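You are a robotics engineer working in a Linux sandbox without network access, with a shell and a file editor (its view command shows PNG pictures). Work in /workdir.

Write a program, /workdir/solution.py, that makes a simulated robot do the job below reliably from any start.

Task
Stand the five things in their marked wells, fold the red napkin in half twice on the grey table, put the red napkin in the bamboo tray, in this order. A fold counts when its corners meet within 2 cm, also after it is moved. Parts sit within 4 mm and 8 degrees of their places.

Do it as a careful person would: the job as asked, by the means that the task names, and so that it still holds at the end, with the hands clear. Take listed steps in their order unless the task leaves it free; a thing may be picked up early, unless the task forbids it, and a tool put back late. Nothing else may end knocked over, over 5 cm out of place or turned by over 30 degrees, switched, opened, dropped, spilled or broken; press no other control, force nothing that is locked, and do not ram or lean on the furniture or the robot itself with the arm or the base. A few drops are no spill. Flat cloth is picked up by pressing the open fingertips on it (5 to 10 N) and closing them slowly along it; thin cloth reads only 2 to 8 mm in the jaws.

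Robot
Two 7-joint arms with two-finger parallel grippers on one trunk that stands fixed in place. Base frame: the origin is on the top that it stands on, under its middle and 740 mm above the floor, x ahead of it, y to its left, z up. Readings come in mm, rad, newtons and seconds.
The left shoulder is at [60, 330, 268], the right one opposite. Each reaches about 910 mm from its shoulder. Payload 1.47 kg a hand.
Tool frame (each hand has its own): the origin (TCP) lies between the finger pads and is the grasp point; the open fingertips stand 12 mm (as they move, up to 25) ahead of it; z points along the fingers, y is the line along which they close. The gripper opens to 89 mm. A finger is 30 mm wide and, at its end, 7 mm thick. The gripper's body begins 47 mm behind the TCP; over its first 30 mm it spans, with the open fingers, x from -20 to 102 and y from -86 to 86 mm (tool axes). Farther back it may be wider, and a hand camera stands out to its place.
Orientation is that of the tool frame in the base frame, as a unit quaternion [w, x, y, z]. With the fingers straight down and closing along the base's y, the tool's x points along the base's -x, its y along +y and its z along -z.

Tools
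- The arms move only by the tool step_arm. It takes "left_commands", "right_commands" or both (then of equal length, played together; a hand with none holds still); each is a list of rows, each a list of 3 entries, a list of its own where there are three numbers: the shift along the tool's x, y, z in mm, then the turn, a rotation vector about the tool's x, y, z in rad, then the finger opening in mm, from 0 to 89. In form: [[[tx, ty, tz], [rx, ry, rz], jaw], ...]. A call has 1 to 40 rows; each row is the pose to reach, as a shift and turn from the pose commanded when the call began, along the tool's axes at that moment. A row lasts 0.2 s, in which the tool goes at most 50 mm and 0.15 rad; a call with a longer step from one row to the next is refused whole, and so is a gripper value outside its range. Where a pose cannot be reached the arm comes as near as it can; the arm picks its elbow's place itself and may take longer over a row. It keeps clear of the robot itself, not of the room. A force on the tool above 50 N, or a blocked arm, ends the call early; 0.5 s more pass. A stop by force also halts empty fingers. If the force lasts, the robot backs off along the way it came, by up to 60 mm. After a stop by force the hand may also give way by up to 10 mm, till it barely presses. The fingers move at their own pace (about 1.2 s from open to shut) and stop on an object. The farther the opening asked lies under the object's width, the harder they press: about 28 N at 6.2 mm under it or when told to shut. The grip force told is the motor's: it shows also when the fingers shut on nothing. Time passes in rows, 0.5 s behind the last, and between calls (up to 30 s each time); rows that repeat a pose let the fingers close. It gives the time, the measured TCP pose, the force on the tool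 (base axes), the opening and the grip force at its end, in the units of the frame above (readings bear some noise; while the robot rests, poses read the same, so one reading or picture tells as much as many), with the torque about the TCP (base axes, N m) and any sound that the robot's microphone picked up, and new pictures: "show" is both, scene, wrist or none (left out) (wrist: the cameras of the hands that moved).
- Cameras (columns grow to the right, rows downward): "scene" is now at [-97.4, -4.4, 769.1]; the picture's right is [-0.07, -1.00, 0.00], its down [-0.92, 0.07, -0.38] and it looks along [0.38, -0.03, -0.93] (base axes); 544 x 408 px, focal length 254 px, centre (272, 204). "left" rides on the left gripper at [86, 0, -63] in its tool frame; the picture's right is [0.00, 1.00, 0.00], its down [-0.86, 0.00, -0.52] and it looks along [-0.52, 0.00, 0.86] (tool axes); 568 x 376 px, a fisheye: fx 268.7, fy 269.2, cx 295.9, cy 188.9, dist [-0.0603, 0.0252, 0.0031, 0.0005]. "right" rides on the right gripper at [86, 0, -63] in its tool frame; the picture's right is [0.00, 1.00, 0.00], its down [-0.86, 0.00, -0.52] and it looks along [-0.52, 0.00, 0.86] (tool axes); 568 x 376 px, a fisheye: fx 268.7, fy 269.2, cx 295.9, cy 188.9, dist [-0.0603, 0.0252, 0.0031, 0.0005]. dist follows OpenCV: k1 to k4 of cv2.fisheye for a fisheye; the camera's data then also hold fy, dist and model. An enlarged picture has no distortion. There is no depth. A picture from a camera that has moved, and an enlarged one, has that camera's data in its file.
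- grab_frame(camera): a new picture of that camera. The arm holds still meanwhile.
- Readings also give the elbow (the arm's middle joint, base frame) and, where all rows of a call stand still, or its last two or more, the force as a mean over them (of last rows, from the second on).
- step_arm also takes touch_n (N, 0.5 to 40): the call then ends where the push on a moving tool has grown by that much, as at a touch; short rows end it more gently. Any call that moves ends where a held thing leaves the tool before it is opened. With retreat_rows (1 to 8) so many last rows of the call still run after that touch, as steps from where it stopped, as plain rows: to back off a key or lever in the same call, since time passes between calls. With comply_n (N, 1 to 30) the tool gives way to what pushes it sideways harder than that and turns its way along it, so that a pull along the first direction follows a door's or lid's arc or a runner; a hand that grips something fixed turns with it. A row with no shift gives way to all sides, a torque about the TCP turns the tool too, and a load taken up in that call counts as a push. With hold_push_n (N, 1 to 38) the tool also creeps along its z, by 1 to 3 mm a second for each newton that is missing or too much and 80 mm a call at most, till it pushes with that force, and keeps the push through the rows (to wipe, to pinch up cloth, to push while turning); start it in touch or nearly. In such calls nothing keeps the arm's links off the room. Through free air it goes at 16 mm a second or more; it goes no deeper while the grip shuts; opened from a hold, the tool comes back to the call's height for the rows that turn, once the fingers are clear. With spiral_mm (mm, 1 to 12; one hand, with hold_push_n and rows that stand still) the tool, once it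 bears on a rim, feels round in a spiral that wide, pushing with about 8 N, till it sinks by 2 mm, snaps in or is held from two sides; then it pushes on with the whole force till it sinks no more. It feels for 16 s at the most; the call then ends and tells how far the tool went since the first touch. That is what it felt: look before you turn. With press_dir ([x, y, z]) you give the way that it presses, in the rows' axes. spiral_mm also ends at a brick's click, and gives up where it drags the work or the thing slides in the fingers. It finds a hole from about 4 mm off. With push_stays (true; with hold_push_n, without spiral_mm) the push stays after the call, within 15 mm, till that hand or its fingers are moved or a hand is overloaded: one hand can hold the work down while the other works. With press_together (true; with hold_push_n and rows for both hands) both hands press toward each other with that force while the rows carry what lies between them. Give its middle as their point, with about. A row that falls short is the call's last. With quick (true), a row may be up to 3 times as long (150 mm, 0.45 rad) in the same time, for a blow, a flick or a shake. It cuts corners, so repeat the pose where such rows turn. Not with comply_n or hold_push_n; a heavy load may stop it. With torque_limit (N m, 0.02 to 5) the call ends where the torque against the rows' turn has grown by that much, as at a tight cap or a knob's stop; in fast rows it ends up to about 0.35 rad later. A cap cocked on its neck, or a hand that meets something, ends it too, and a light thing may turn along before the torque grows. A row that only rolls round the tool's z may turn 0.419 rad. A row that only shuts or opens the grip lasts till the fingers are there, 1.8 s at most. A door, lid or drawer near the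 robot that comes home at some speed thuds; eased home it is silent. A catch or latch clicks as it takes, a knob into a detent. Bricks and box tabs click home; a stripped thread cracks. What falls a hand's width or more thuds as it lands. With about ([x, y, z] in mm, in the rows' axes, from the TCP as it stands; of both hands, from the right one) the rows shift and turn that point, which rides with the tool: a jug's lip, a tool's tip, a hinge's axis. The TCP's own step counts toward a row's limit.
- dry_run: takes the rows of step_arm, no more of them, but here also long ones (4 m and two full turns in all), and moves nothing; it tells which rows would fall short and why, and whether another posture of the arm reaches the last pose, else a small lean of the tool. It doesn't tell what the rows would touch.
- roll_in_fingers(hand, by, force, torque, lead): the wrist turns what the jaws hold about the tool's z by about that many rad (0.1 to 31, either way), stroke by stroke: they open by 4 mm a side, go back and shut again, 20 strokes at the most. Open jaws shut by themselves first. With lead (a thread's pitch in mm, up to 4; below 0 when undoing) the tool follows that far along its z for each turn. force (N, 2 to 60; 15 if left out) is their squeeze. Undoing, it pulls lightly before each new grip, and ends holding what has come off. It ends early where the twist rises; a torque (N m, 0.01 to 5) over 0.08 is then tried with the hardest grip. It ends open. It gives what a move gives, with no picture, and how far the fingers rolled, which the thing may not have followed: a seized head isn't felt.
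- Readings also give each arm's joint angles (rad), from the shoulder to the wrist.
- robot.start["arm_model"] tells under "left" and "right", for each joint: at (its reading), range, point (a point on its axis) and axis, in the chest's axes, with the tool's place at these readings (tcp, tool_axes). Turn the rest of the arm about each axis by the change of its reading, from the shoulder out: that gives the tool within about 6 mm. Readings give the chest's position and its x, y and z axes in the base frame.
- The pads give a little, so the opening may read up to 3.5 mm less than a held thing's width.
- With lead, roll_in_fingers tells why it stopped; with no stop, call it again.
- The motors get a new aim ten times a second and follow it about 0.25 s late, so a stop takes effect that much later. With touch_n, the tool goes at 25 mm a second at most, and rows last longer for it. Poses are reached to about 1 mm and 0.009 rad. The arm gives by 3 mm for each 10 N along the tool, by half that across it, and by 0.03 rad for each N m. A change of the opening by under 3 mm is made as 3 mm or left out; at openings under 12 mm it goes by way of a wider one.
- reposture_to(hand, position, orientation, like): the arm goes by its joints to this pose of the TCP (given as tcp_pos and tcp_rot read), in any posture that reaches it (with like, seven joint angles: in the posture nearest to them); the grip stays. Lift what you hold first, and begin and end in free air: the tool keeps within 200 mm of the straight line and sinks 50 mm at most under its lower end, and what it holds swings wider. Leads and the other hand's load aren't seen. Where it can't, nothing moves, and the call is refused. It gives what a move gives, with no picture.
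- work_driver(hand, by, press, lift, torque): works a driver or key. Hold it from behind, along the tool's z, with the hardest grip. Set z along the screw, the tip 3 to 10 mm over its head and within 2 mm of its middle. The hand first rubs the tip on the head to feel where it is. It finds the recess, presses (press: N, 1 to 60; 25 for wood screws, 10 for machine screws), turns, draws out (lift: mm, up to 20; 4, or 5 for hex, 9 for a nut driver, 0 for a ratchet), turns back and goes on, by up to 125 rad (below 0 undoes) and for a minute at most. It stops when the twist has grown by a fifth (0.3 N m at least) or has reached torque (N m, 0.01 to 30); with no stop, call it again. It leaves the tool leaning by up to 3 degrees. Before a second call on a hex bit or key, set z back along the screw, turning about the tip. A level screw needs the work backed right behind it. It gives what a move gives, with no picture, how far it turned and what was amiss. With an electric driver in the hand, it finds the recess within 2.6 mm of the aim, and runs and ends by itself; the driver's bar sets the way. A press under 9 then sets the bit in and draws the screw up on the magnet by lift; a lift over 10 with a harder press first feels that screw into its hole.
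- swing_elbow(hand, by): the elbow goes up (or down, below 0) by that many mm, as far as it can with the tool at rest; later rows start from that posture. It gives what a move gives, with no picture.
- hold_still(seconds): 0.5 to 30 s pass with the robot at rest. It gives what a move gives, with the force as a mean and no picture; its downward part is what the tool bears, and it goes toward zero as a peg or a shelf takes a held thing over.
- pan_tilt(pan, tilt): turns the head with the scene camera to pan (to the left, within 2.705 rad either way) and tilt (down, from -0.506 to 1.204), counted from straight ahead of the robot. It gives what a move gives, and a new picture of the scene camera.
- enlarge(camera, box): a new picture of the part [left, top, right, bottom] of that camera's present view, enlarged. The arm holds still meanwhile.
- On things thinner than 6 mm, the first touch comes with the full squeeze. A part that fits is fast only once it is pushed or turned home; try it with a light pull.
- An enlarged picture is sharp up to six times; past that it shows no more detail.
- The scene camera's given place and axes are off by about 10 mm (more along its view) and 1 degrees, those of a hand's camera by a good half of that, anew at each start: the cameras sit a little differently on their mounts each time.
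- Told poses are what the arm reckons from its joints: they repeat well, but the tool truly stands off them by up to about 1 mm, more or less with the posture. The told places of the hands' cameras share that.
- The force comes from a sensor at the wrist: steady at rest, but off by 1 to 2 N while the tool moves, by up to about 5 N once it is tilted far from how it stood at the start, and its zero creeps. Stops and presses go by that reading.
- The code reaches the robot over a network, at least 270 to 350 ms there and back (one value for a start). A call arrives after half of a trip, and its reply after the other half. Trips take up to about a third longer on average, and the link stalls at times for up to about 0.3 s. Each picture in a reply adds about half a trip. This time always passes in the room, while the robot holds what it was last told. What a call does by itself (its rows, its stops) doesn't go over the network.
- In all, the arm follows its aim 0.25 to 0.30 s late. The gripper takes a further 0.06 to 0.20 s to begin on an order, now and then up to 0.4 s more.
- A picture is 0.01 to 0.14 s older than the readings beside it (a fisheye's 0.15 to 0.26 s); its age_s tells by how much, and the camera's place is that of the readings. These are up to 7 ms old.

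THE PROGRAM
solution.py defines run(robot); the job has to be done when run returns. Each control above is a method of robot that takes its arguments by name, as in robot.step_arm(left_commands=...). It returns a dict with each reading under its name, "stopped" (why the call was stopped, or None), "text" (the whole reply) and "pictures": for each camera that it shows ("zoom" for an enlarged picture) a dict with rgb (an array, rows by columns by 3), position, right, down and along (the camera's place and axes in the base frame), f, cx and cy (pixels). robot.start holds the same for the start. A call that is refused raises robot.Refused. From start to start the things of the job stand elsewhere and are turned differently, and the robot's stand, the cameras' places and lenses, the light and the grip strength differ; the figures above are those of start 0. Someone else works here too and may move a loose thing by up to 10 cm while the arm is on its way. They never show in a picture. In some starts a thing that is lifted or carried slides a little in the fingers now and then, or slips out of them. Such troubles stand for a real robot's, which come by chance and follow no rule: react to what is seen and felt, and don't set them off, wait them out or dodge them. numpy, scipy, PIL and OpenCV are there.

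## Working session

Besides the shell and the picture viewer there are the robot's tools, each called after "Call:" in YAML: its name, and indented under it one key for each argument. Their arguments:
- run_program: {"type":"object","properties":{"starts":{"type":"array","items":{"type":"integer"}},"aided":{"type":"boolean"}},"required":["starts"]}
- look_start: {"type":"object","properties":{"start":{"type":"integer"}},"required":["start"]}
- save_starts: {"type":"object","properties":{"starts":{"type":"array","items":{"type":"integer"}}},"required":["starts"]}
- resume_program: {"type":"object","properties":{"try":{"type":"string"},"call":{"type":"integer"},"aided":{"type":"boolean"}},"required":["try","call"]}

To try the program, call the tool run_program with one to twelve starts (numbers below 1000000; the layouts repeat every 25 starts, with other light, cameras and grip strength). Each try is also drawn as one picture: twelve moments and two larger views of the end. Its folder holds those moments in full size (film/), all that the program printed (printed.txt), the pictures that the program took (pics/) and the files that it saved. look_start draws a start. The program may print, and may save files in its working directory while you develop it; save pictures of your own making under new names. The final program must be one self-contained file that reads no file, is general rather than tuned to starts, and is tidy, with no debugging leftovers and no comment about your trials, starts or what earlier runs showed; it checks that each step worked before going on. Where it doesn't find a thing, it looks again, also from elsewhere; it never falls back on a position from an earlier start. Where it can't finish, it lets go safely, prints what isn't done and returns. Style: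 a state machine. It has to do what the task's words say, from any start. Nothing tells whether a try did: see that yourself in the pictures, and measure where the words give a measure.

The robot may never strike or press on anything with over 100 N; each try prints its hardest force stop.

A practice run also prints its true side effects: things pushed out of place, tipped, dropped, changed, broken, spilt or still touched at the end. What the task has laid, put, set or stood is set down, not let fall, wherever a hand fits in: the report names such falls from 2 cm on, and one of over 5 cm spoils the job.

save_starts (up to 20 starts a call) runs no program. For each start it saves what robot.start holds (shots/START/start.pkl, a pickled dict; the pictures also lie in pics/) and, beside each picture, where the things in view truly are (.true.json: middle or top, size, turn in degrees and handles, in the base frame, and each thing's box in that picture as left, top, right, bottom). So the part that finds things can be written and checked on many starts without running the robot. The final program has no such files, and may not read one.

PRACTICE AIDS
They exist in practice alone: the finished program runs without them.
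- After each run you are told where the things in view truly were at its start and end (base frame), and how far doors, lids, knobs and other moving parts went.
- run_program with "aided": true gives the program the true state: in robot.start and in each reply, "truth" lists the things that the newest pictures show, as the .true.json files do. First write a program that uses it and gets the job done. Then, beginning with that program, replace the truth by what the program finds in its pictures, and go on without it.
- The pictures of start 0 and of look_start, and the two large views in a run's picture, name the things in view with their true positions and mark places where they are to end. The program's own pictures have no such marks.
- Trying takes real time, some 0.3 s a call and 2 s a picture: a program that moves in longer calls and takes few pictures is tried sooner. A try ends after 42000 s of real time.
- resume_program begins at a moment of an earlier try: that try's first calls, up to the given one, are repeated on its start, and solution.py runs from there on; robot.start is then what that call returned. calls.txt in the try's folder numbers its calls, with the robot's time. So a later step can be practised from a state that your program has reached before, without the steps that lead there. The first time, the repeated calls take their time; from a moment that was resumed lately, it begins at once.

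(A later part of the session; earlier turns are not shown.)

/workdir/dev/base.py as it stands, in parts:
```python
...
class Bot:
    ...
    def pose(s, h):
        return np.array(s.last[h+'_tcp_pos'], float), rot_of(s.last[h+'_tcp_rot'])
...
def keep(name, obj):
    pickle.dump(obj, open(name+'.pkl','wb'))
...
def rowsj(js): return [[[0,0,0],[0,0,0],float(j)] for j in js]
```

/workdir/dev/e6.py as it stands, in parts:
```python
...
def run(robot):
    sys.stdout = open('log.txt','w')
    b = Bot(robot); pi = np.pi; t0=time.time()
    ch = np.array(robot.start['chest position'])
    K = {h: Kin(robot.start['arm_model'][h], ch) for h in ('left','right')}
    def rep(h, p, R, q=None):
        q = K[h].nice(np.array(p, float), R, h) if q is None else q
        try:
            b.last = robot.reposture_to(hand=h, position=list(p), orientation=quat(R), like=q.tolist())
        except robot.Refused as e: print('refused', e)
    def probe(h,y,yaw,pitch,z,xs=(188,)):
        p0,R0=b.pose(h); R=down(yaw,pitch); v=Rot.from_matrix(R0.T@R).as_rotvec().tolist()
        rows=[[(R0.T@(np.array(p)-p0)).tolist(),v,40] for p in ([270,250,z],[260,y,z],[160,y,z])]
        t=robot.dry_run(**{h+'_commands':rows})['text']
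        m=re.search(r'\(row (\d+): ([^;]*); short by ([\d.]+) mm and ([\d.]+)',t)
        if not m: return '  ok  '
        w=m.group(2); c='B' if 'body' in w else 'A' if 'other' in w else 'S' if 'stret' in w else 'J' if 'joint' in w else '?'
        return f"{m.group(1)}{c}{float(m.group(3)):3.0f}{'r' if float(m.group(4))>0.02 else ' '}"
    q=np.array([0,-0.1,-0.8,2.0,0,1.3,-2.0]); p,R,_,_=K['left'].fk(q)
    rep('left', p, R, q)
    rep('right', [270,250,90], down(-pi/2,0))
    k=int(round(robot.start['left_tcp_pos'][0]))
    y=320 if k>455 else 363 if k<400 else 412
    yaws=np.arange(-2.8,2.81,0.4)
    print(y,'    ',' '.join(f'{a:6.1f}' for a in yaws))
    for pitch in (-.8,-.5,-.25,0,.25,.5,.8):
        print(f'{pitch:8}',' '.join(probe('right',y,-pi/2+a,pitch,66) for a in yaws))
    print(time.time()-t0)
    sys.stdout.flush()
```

View /workdir/pics/a.png

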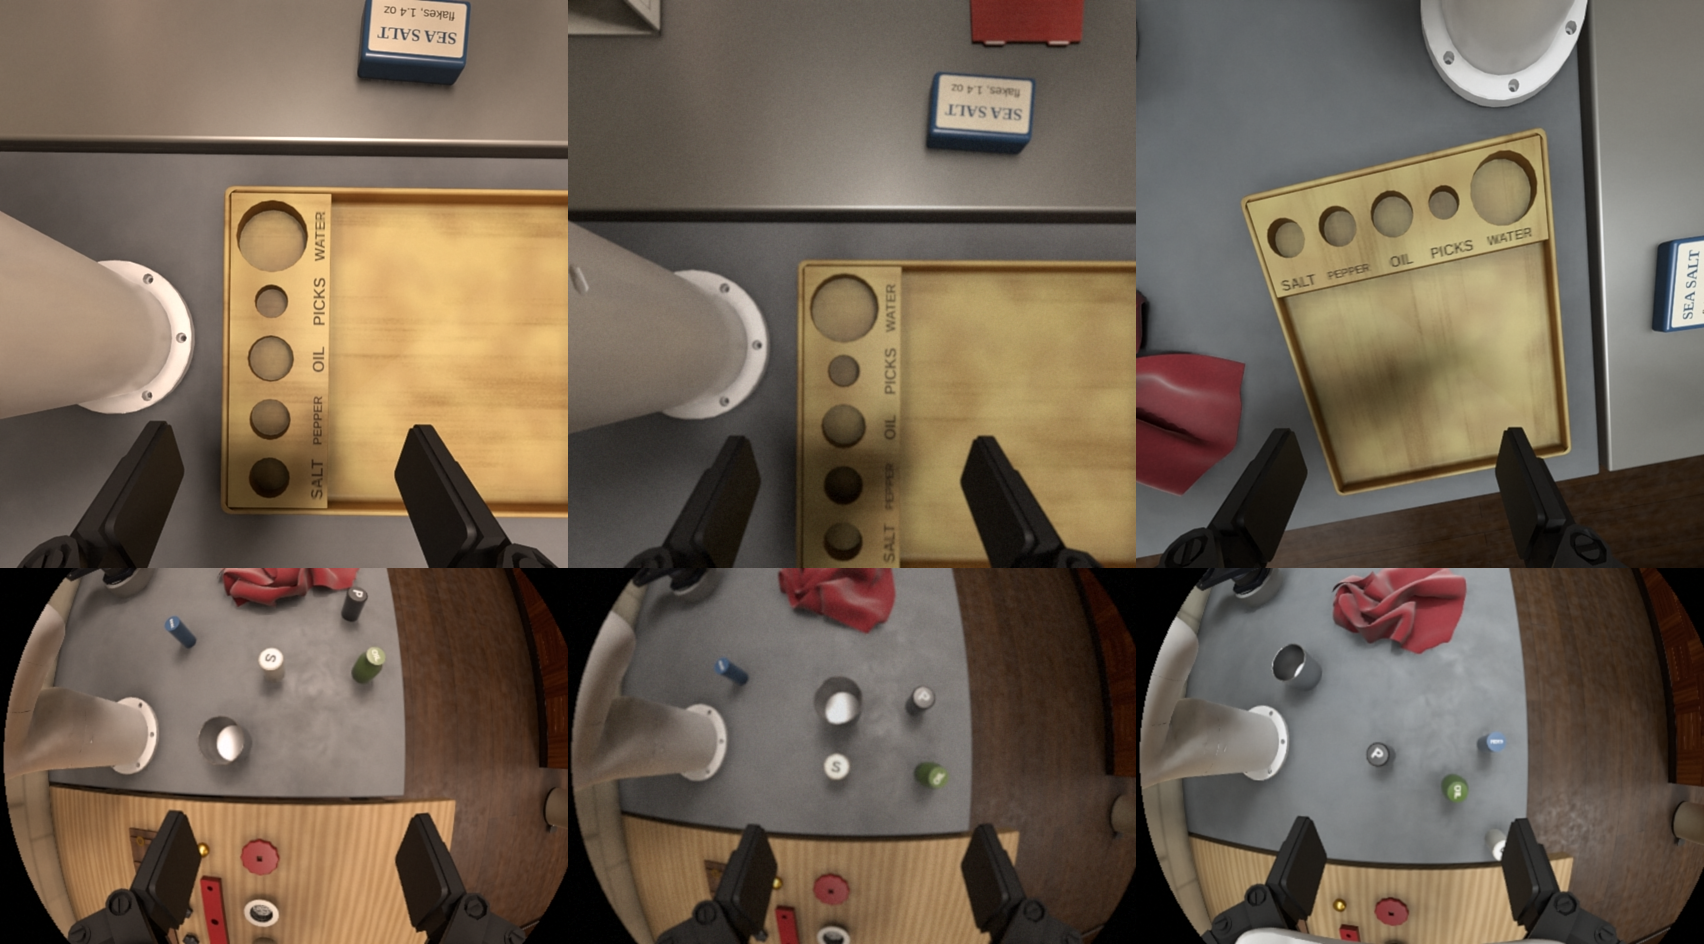

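```bash
cd /workdir; cat > dev/t3.py <<'E'
exec(open('dev/base.py').read())
from scipy.optimize import least_squares
from scipy.ndimage import map_coordinates
np.set_printoptions(precision=2, suppress=True, linewidth=170)
def proj(p, fix, X):
    A=np.array([p['right'],p['down'],p['along']])
    c=(X-p['position'])@A.T
    c=(c-fix[:3])@Rot.from_rotvec(fix[3:]).as_matrix()
    return np.c_[p['f']*c[:,0]/c[:,2]+p['cx'], p['f']*c[:,1]/c[:,2]+p['cy']]
D={s:pickle.load(open(f'runs/006_start{s}/pics.pkl','rb')) for s in (3,7,10,15)}
TY={3:320,7:270,10:270,15:220}
views=[(s,t) for s in D for t in ('t1z','t2z','t3z','t4z') if not (t=='t1z' and s!=7)]
ang=np.linspace(0,2*np.pi,48,endpoint=False)
# geometry: x, y1..5, r1..5, z, halfw, halfl, zrim, block edge
g0=np.array([-114, -90,-46,0,43,92, 16.5,16.5,18.5,13.5,30.5, 19., 129,150,19,-68])
def model(g,pose):
    P=[];N=[]
    for i in range(5):
        n=np.c_[np.cos(ang),np.sin(ang),0*ang]; P.append(np.array([g[0],g[1+i],g[11]])+n*g[6+i]); N.append(n)
    t=np.linspace(-.9,.9,30)
    for sg in (-1,1):
        P.append(np.c_[t*150,0*t+sg*g[12],0*t+g[14]]); N.append(np.tile([0,-sg,0],(30,1)))
        P.append(np.c_[0*t+sg*g[13],t*129,0*t+g[14]]); N.append(np.tile([-sg,0,0],(30,1)))
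    R=Rot.from_euler('z',pose[2]).as_matrix()
    return np.vstack(P)@R.T+[pose[0],pose[1],0], np.vstack(N)@R.T
def unpack(v): return v[:16], {s:(v[16+9*i:19+9*i],v[19+9*i:25+9*i]) for i,s in enumerate(D)}
v=np.r_[g0,np.concatenate([[301,TY[s],0,0,0,0,0,0,0] for s in D])]
IM={}
for s,t in views:
    im=cv2.GaussianBlur(D[s][t]['rgb'].astype(np.float32),(0,0),0.8); IM[s,t]=(np.log(im[...,0]+im[...,1]+10), np.log((im[...,0]+10)/(im[...,2]+10)))
for rng in (14,8,5,3,3):
    g,S=unpack(v); obs=[]
    for s,t in views:
        P,N=model(g,S[s][0]); p=D[s][t]; a=proj(p,S[s][1],P); 
        T=np.cross(N,[0,0,1]); tt=proj(p,S[s][1],P+T*.5)-a; n=np.c_[tt[:,1],-tt[:,0]]; n/=np.linalg.norm(n,axis=1)[:,None]; n*=np.sign(np.sum(n*(proj(p,S[s][1],P+N*.5)-a),1))[:,None]
        k=np.arange(-rng,rng+.01,.25); q=a[:,None]+n[:,None]*k[None,:,None]
        L=map_coordinates(IM[s,t][0],[q[...,1],q[...,0]],order=1,mode='nearest'); C=map_coordinates(IM[s,t][1],[q[...,1],q[...,0]],order=1,mode='nearest')
        G=np.gradient(np.where(np.arange(len(P))[:,None]<240,L,C),axis=1)*4; j=G.argmax(1); m=G.max(1)
        ok=(m>0.04)&(m<0.5)&(j>0)&(j<len(k)-1)&(a.min(1)>8)&(a.max(1)<560)
        obs.append((s,t,ok,a+n*k[j][:,None],n))
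    def res(v):
        g,S=unpack(v); r=[]
        for s,t,ok,e,n in obs:
            r.append(np.sum((proj(D[s][t],S[s][1],model(g,S[s][0])[0])-e)*n,1)[ok])
        for s in D: r.append((S[s][0]-[300.6,TY[s],0])/[.3,.3,.001]); r.append(S[s][1]/[5,5,5,.01,.01,.01])
        return np.concatenate(r)
    o=least_squares(res,v,loss='cauchy',f_scale=max(.7,rng/4),x_scale=np.where(np.abs(v)<1e9,1,1)*np.r_[np.ones(16),np.tile([1,1,.005,1,1,1,.004,.004,.004],4)]); v=o.x
    print(rng,np.median(np.abs(o.fun)),len(o.fun))
g,S=unpack(v); print(g)
for s in D: print(s,S[s][0],S[s][1][:3],S[s][1][3:]*57.3)
out=[]
for s,t in [(3,'t4z'),(7,'t1z'),(15,'t3z')]:
    im=cv2.resize(D[s][t]['rgb'],None,fx=2,fy=2,interpolation=cv2.INTER_CUBIC)
    for x,y in proj(D[s][t],S[s][1],model(g,S[s][0])[0]): cv2.circle(im,(int(round(2*x+.5)),int(round(2*y+.5))),1,(0,0,255),-1)
    out.append(im[250:1100,200:800] if t!='t3z' else im[150:1000,250:850])
cv2.imwrite('pics/a.png',np.hstack(out)[:,:,::-1])
E
time python3 dev/t3.py
```

```text
14 0.972381995448673 3808
8 0.24642202413175607 4236
5 0.23962816686178712 4185
3 0.2451059318626183 4222
3 0.24966287473304485 4229
[   -108.94     -99.69     -53.85      -6.11      38.74      89.66      15.62      15.67      17.74      12.73      27.64      21.85     123.99     147.42      21.93
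 -581590.15]
3 [297.43 319.47   0.  ] [-0.55  1.25  1.66] [-0.22 -0.49 -0.73]
7 [297.46 270.46   0.  ] [-0.12 -0.83 -9.31] [-0.1   0.47 -0.21]
10 [297.11 270.2    0.  ] [-2.78 -5.29 -4.74] [-0.01 -0.03 -0.12]
15 [297.74 219.92   0.  ] [  8.73  -3.13 -12.02] [0.09 0.68 0.07]
real	0m9.511s
user	0m12.507s
sys	0m0.252s
```

View /workdir/pics/a.png

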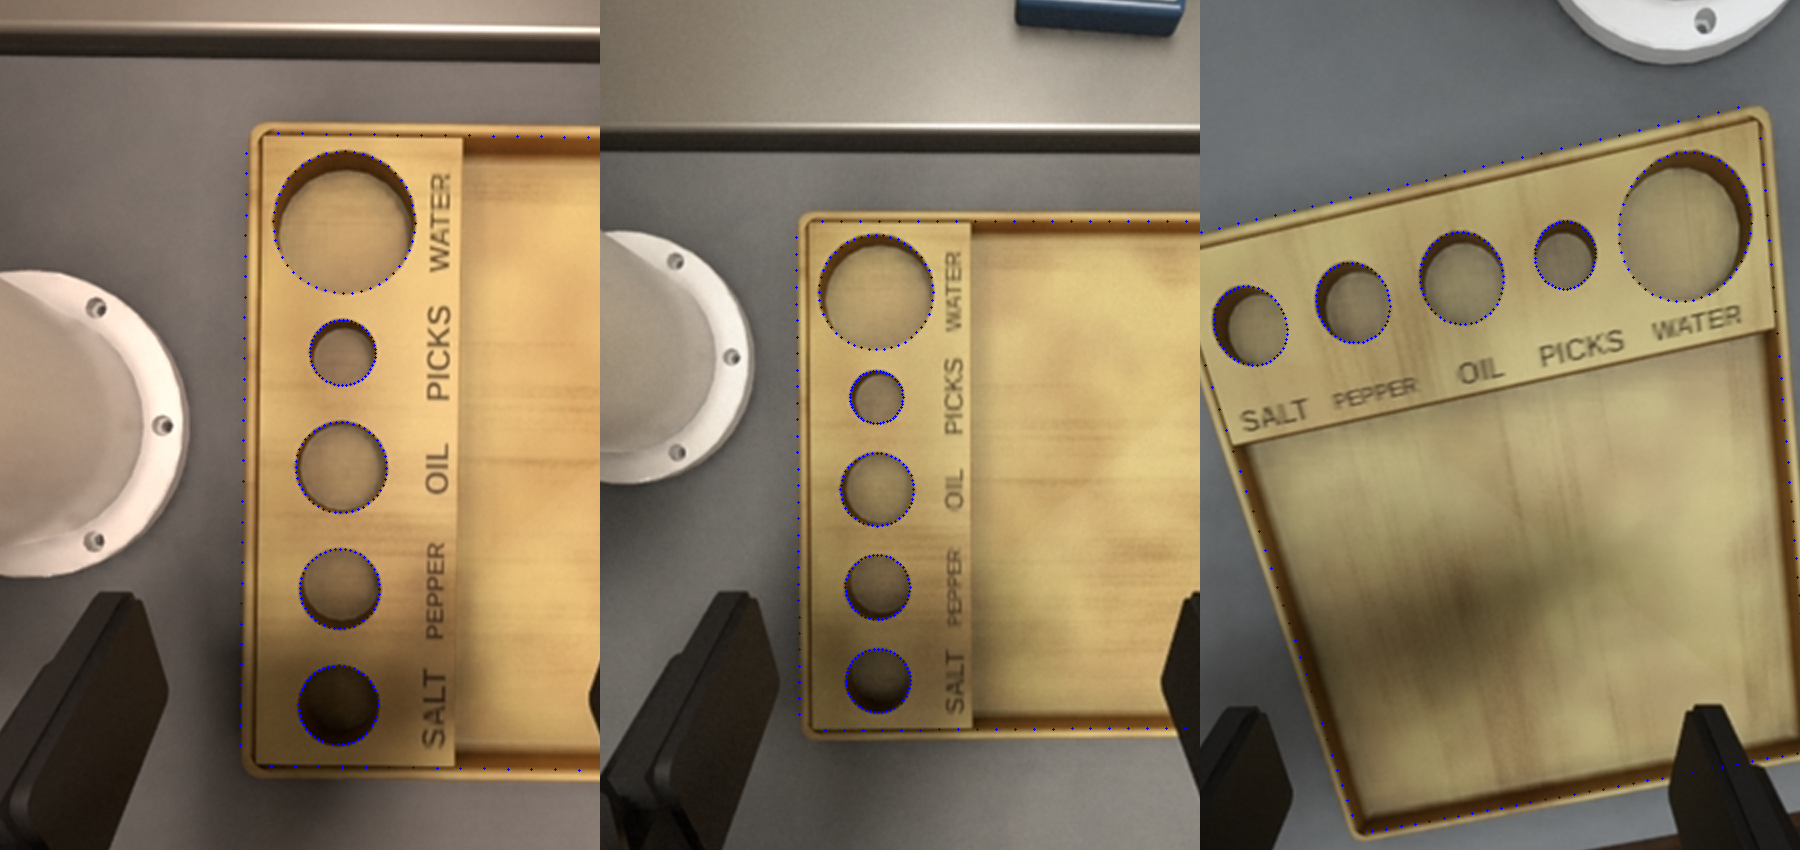

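```bash
cd /workdir; python3 - <<'E'
s=open('dev/e6.py').read()
s=s.replace("""    yaws=np.arange(-2.8,2.81,0.4)
    print(y,'    ',' '.join(f'{a:6.1f}' for a in yaws))
    for pitch in (-.8,-.5,-.25,0,.25,.5,.8):
        print(f'{pitch:8}',' '.join(probe('right',y,-pi/2+a,pitch,66) for a in yaws))
""","""    yaws=np.arange(0,1.01,0.2)
    pics={}
    for jaw in (64,32):
        b.last=robot.step_arm(right_commands=rowsj([jaw]))
        z=robot.enlarge(camera='right',box=[190,190,400,376])['pictures']['zoom']; z['tcp']=b.pose('right'); z['gap']=b.last['right_finger_gap']; pics[jaw]=z
        for y in (270,313,360,410):
            print(y,jaw,'    ',' '.join(f'{a:6.1f}' for a in yaws))
            for pitch in (.55,.8):
                print(f'{pitch:11}',' '.join(probe('right',y,-pi/2+a,pitch,80) for a in yaws))
    keep('pics',pics)
""").replace("[(R0.T@(np.array(p)-p0)).tolist(),v,40]","[(R0.T@(np.array(p)-p0)).tolist(),v,b.last['right_finger_gap']]").replace("[160,y,z]","[170,y,z]")
open('dev/e7.py','w').write(s)
E
cat dev/base.py dev/kin.py dev/e7.py > solution.py
```

```text
(no output)
```

Call:
run_program:
  starts: [15]

```text
start 15: the program ran to its end; ended at 42 s after 102 calls; force stops 0; side effects: none; picture: runs/010_start15/film.png
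truly, at the start (base frame, mm): salt shaker middle [447.0, -479.0, 32.0], turned 35.0 degrees; pepper shaker middle [285.0, -352.0, 32.0], turned -36.0 degrees; oil cruet middle [382.0, -396.0, 38.0], turned -89.0 degrees; toothpick case middle [430.0, -337.0, 36.0], turned 3.0 degrees; water cup middle [150.0, -222.0, 36.0], turned -63.0 degrees; red napkin middle [281.0, -102.0, 20.0], its own corners [[247.0, -151.0, 1.0], [180.0, -69.0, 16.0], [289.0, 33.0, 1.0], [349.0, -169.0, 1.0]], 31% lying open; grey table top [153.0, -65.0, 0.0], turned -90.0 degrees; taste tray top [341.0, 220.0, 5.0], turned 90.0 degrees; hand grip middle [285.0, -610.0, 6.0], turned 90.0 degrees; cap nut middle [195.0, -605.0, 9.0], turned -90.0 degrees; seed catcher middle [285.0, -705.0, 10.0], turned 90.0 degrees; bamboo tray middle [301.0, 220.0, 10.0], turned 90.0 degrees; crossbar middle [205.0, -735.0, 9.0], turned 90.0 degrees; juice cup middle [285.0, -795.0, 20.0], turned 90.0 degrees; washer middle [85.0, -601.0, 17.0], turned 90.0 degrees; press spindle middle [85.0, -700.0, 49.0], turned 90.0 degrees
truly, at the end (base frame, mm): salt shaker middle [447.0, -479.0, 32.0], turned 35.0 degrees; pepper shaker middle [285.0, -352.0, 32.0], turned -36.0 degrees; oil cruet middle [382.0, -396.0, 38.0], turned -89.0 degrees; toothpick case middle [430.0, -337.0, 36.0], turned 3.0 degrees; water cup middle [150.0, -222.0, 36.0], turned -63.0 degrees; red napkin middle [281.0, -102.0, 20.0], its own corners [[247.0, -151.0, 1.0], [180.0, -69.0, 16.0], [289.0, 33.0, 1.0], [349.0, -169.0, 1.0]], 31% lying open; grey table top [153.0, -65.0, 0.0], turned -90.0 degrees; taste tray top [341.0, 220.0, 5.0], turned 90.0 degrees; bamboo tray middle [301.0, 220.0, 10.0], turned 90.0 degrees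; sea salt tin middle [301.0, 475.0, 9.0], turned 176.0 degrees; red mailer left outer wall middle [345.0, 641.0, 2.0], turned to -0.0 degrees (shut 90.0, open 0.0); red mailer left wall top middle [345.0, 607.0, 2.0], turned to 0.0 degrees (shut 90.0, open 0.0); red mailer left front ear middle [426.0, 652.0, 2.0], turned to -0.0 degrees (shut 90.0, open 0.0); red mailer left inner wall middle [345.0, 574.0, 2.0], turned to 0.0 degrees (shut 90.0, open 0.0); red mailer middle [345.0, 760.0, 2.0], turned 90.0 degrees; red mailer front wall middle [427.0, 760.0, 2.0], turned to 0.0 degrees (shut 90.0, open 0.0)
truly, parts that move: red mailer left outer wall turns from 90 (shut) to 0 (open) degrees: -0 at the start, -0 to -0 on the way, -0 at the end; red mailer left wall top turns from 90 (shut) to 0 (open) degrees: 0 at the start, 0 to 0 on the way, 0 at the end; red mailer left front ear turns from 90 (shut) to 0 (open) degrees: -0 at the start, -0 to -0 on the way, -0 at the end; red mailer left inner wall turns from 90 (shut) to 0 (open) degrees: 0 at the start, 0 to 0 on the way, 0 at the end; red mailer front wall turns from 90 (shut) to 0 (open) degrees: 0 at the start, 0 to 0 on the way, 0 at the end; red mailer lid turns from 90 (shut) to 0 (open) degrees: -0 at the start, -0 to -0 on the way, -0 at the end
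```

```bash
cd /workdir; d=$(ls -d runs/* | tail -1); cat $d/log.txt; python3 - $d <<'E'
import pickle,sys,cv2,numpy as np
from scipy.spatial.transform import Rotation as Rot
P=pickle.load(open(sys.argv[1]+'/pics.pkl','rb')); out=[]
fix=np.array([8.73,-3.13,-12.02,0.09/57.3,.68/57.3,.07/57.3])
for j,p in P.items():
    t,R=p['tcp']; y,z=np.meshgrid(np.arange(-70,70,.2),np.arange(35,-55,-.2))
    X=np.stack([0*y+15,y,z],-1).reshape(-1,3)@R.T+t
    c=((X-p['position'])@np.array([p['right'],p['down'],p['along']]).T-fix[:3])@Rot.from_rotvec(fix[3:]).as_matrix()
    u=(p['f']*c[:,0]/c[:,2]+p['cx']).reshape(y.shape).astype('f4'); v=(p['f']*c[:,1]/c[:,2]+p['cy']).reshape(y.shape).astype('f4')
    im=cv2.remap((255*(p['rgb']/255.)**.5).astype('u1'),u,v,1)
    for k in range(0,700,50): cv2.line(im,(k,0),(k,450),(0,255,0) if k==350 else (0,120,255),1)
    for k in range(25,450,50): cv2.line(im,(0,k),(700,k),(0,255,0) if k==175 else (0,120,255),1)
    out.append(im); print(p['gap'])
cv2.imwrite('pics/a.png',np.hstack(out)[:,:,::-1])
E
```

```text
270 64         0.0    0.2    0.4    0.6    0.8    1.0
       0.55   ok     ok     ok     ok     ok     ok  
        0.8 3B  4    ok     ok     ok     ok     ok  
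313 64         0.0    0.2    0.4    0.6    0.8    1.0
       0.55 3B 24  3B 21  3B 20  3B 17  3B 13  3A  7 
        0.8 3B 21  3B 21  3B 20  3B 18  3B 14  3B  7 
360 64         0.0    0.2    0.4    0.6    0.8    1.0
       0.55 3B 42  3B 35  3B 21  3B 18  3B 17  3B 15 
        0.8 3B 41  3B 30  3B 18  3B 18  3B 17  3B 15 
410 64         0.0    0.2    0.4    0.6    0.8    1.0
       0.55 3A 28  3B 28  3B 23  3B 14    ok   2S 15 
        0.8 3B 35  3B 30  3B 21  3B  8    ok   2S 10 
270 32         0.0    0.2    0.4    0.6    0.8    1.0
       0.55   ok     ok     ok     ok     ok     ok  
        0.8   ok     ok     ok     ok     ok     ok  
313 32         0.0    0.2    0.4    0.6    0.8    1.0
       0.55 3B 15  3B  7  3B  7  3B  8  3A  7  3A  7 
        0.8 3B  7  3B  7  3B  7  3B 10  3B 10  3B  7 
360 32         0.0    0.2    0.4    0.6    0.8    1.0
       0.55 3B 31  3B 25  3B 15  3B  4  3B  4  3B  4 
        0.8 3B 31  3B 21  3B  8  3B  4  3B  4  3B  6 
410 32         0.0    0.2    0.4    0.6    0.8    1.0
       0.55 3A 23  3B 14  3B 10  3B  4    ok   2S 15 
        0.8 3A 30  3B 17  3B 10    ok     ok   2S 10 
179.72108817100525
64.1
32.0
```

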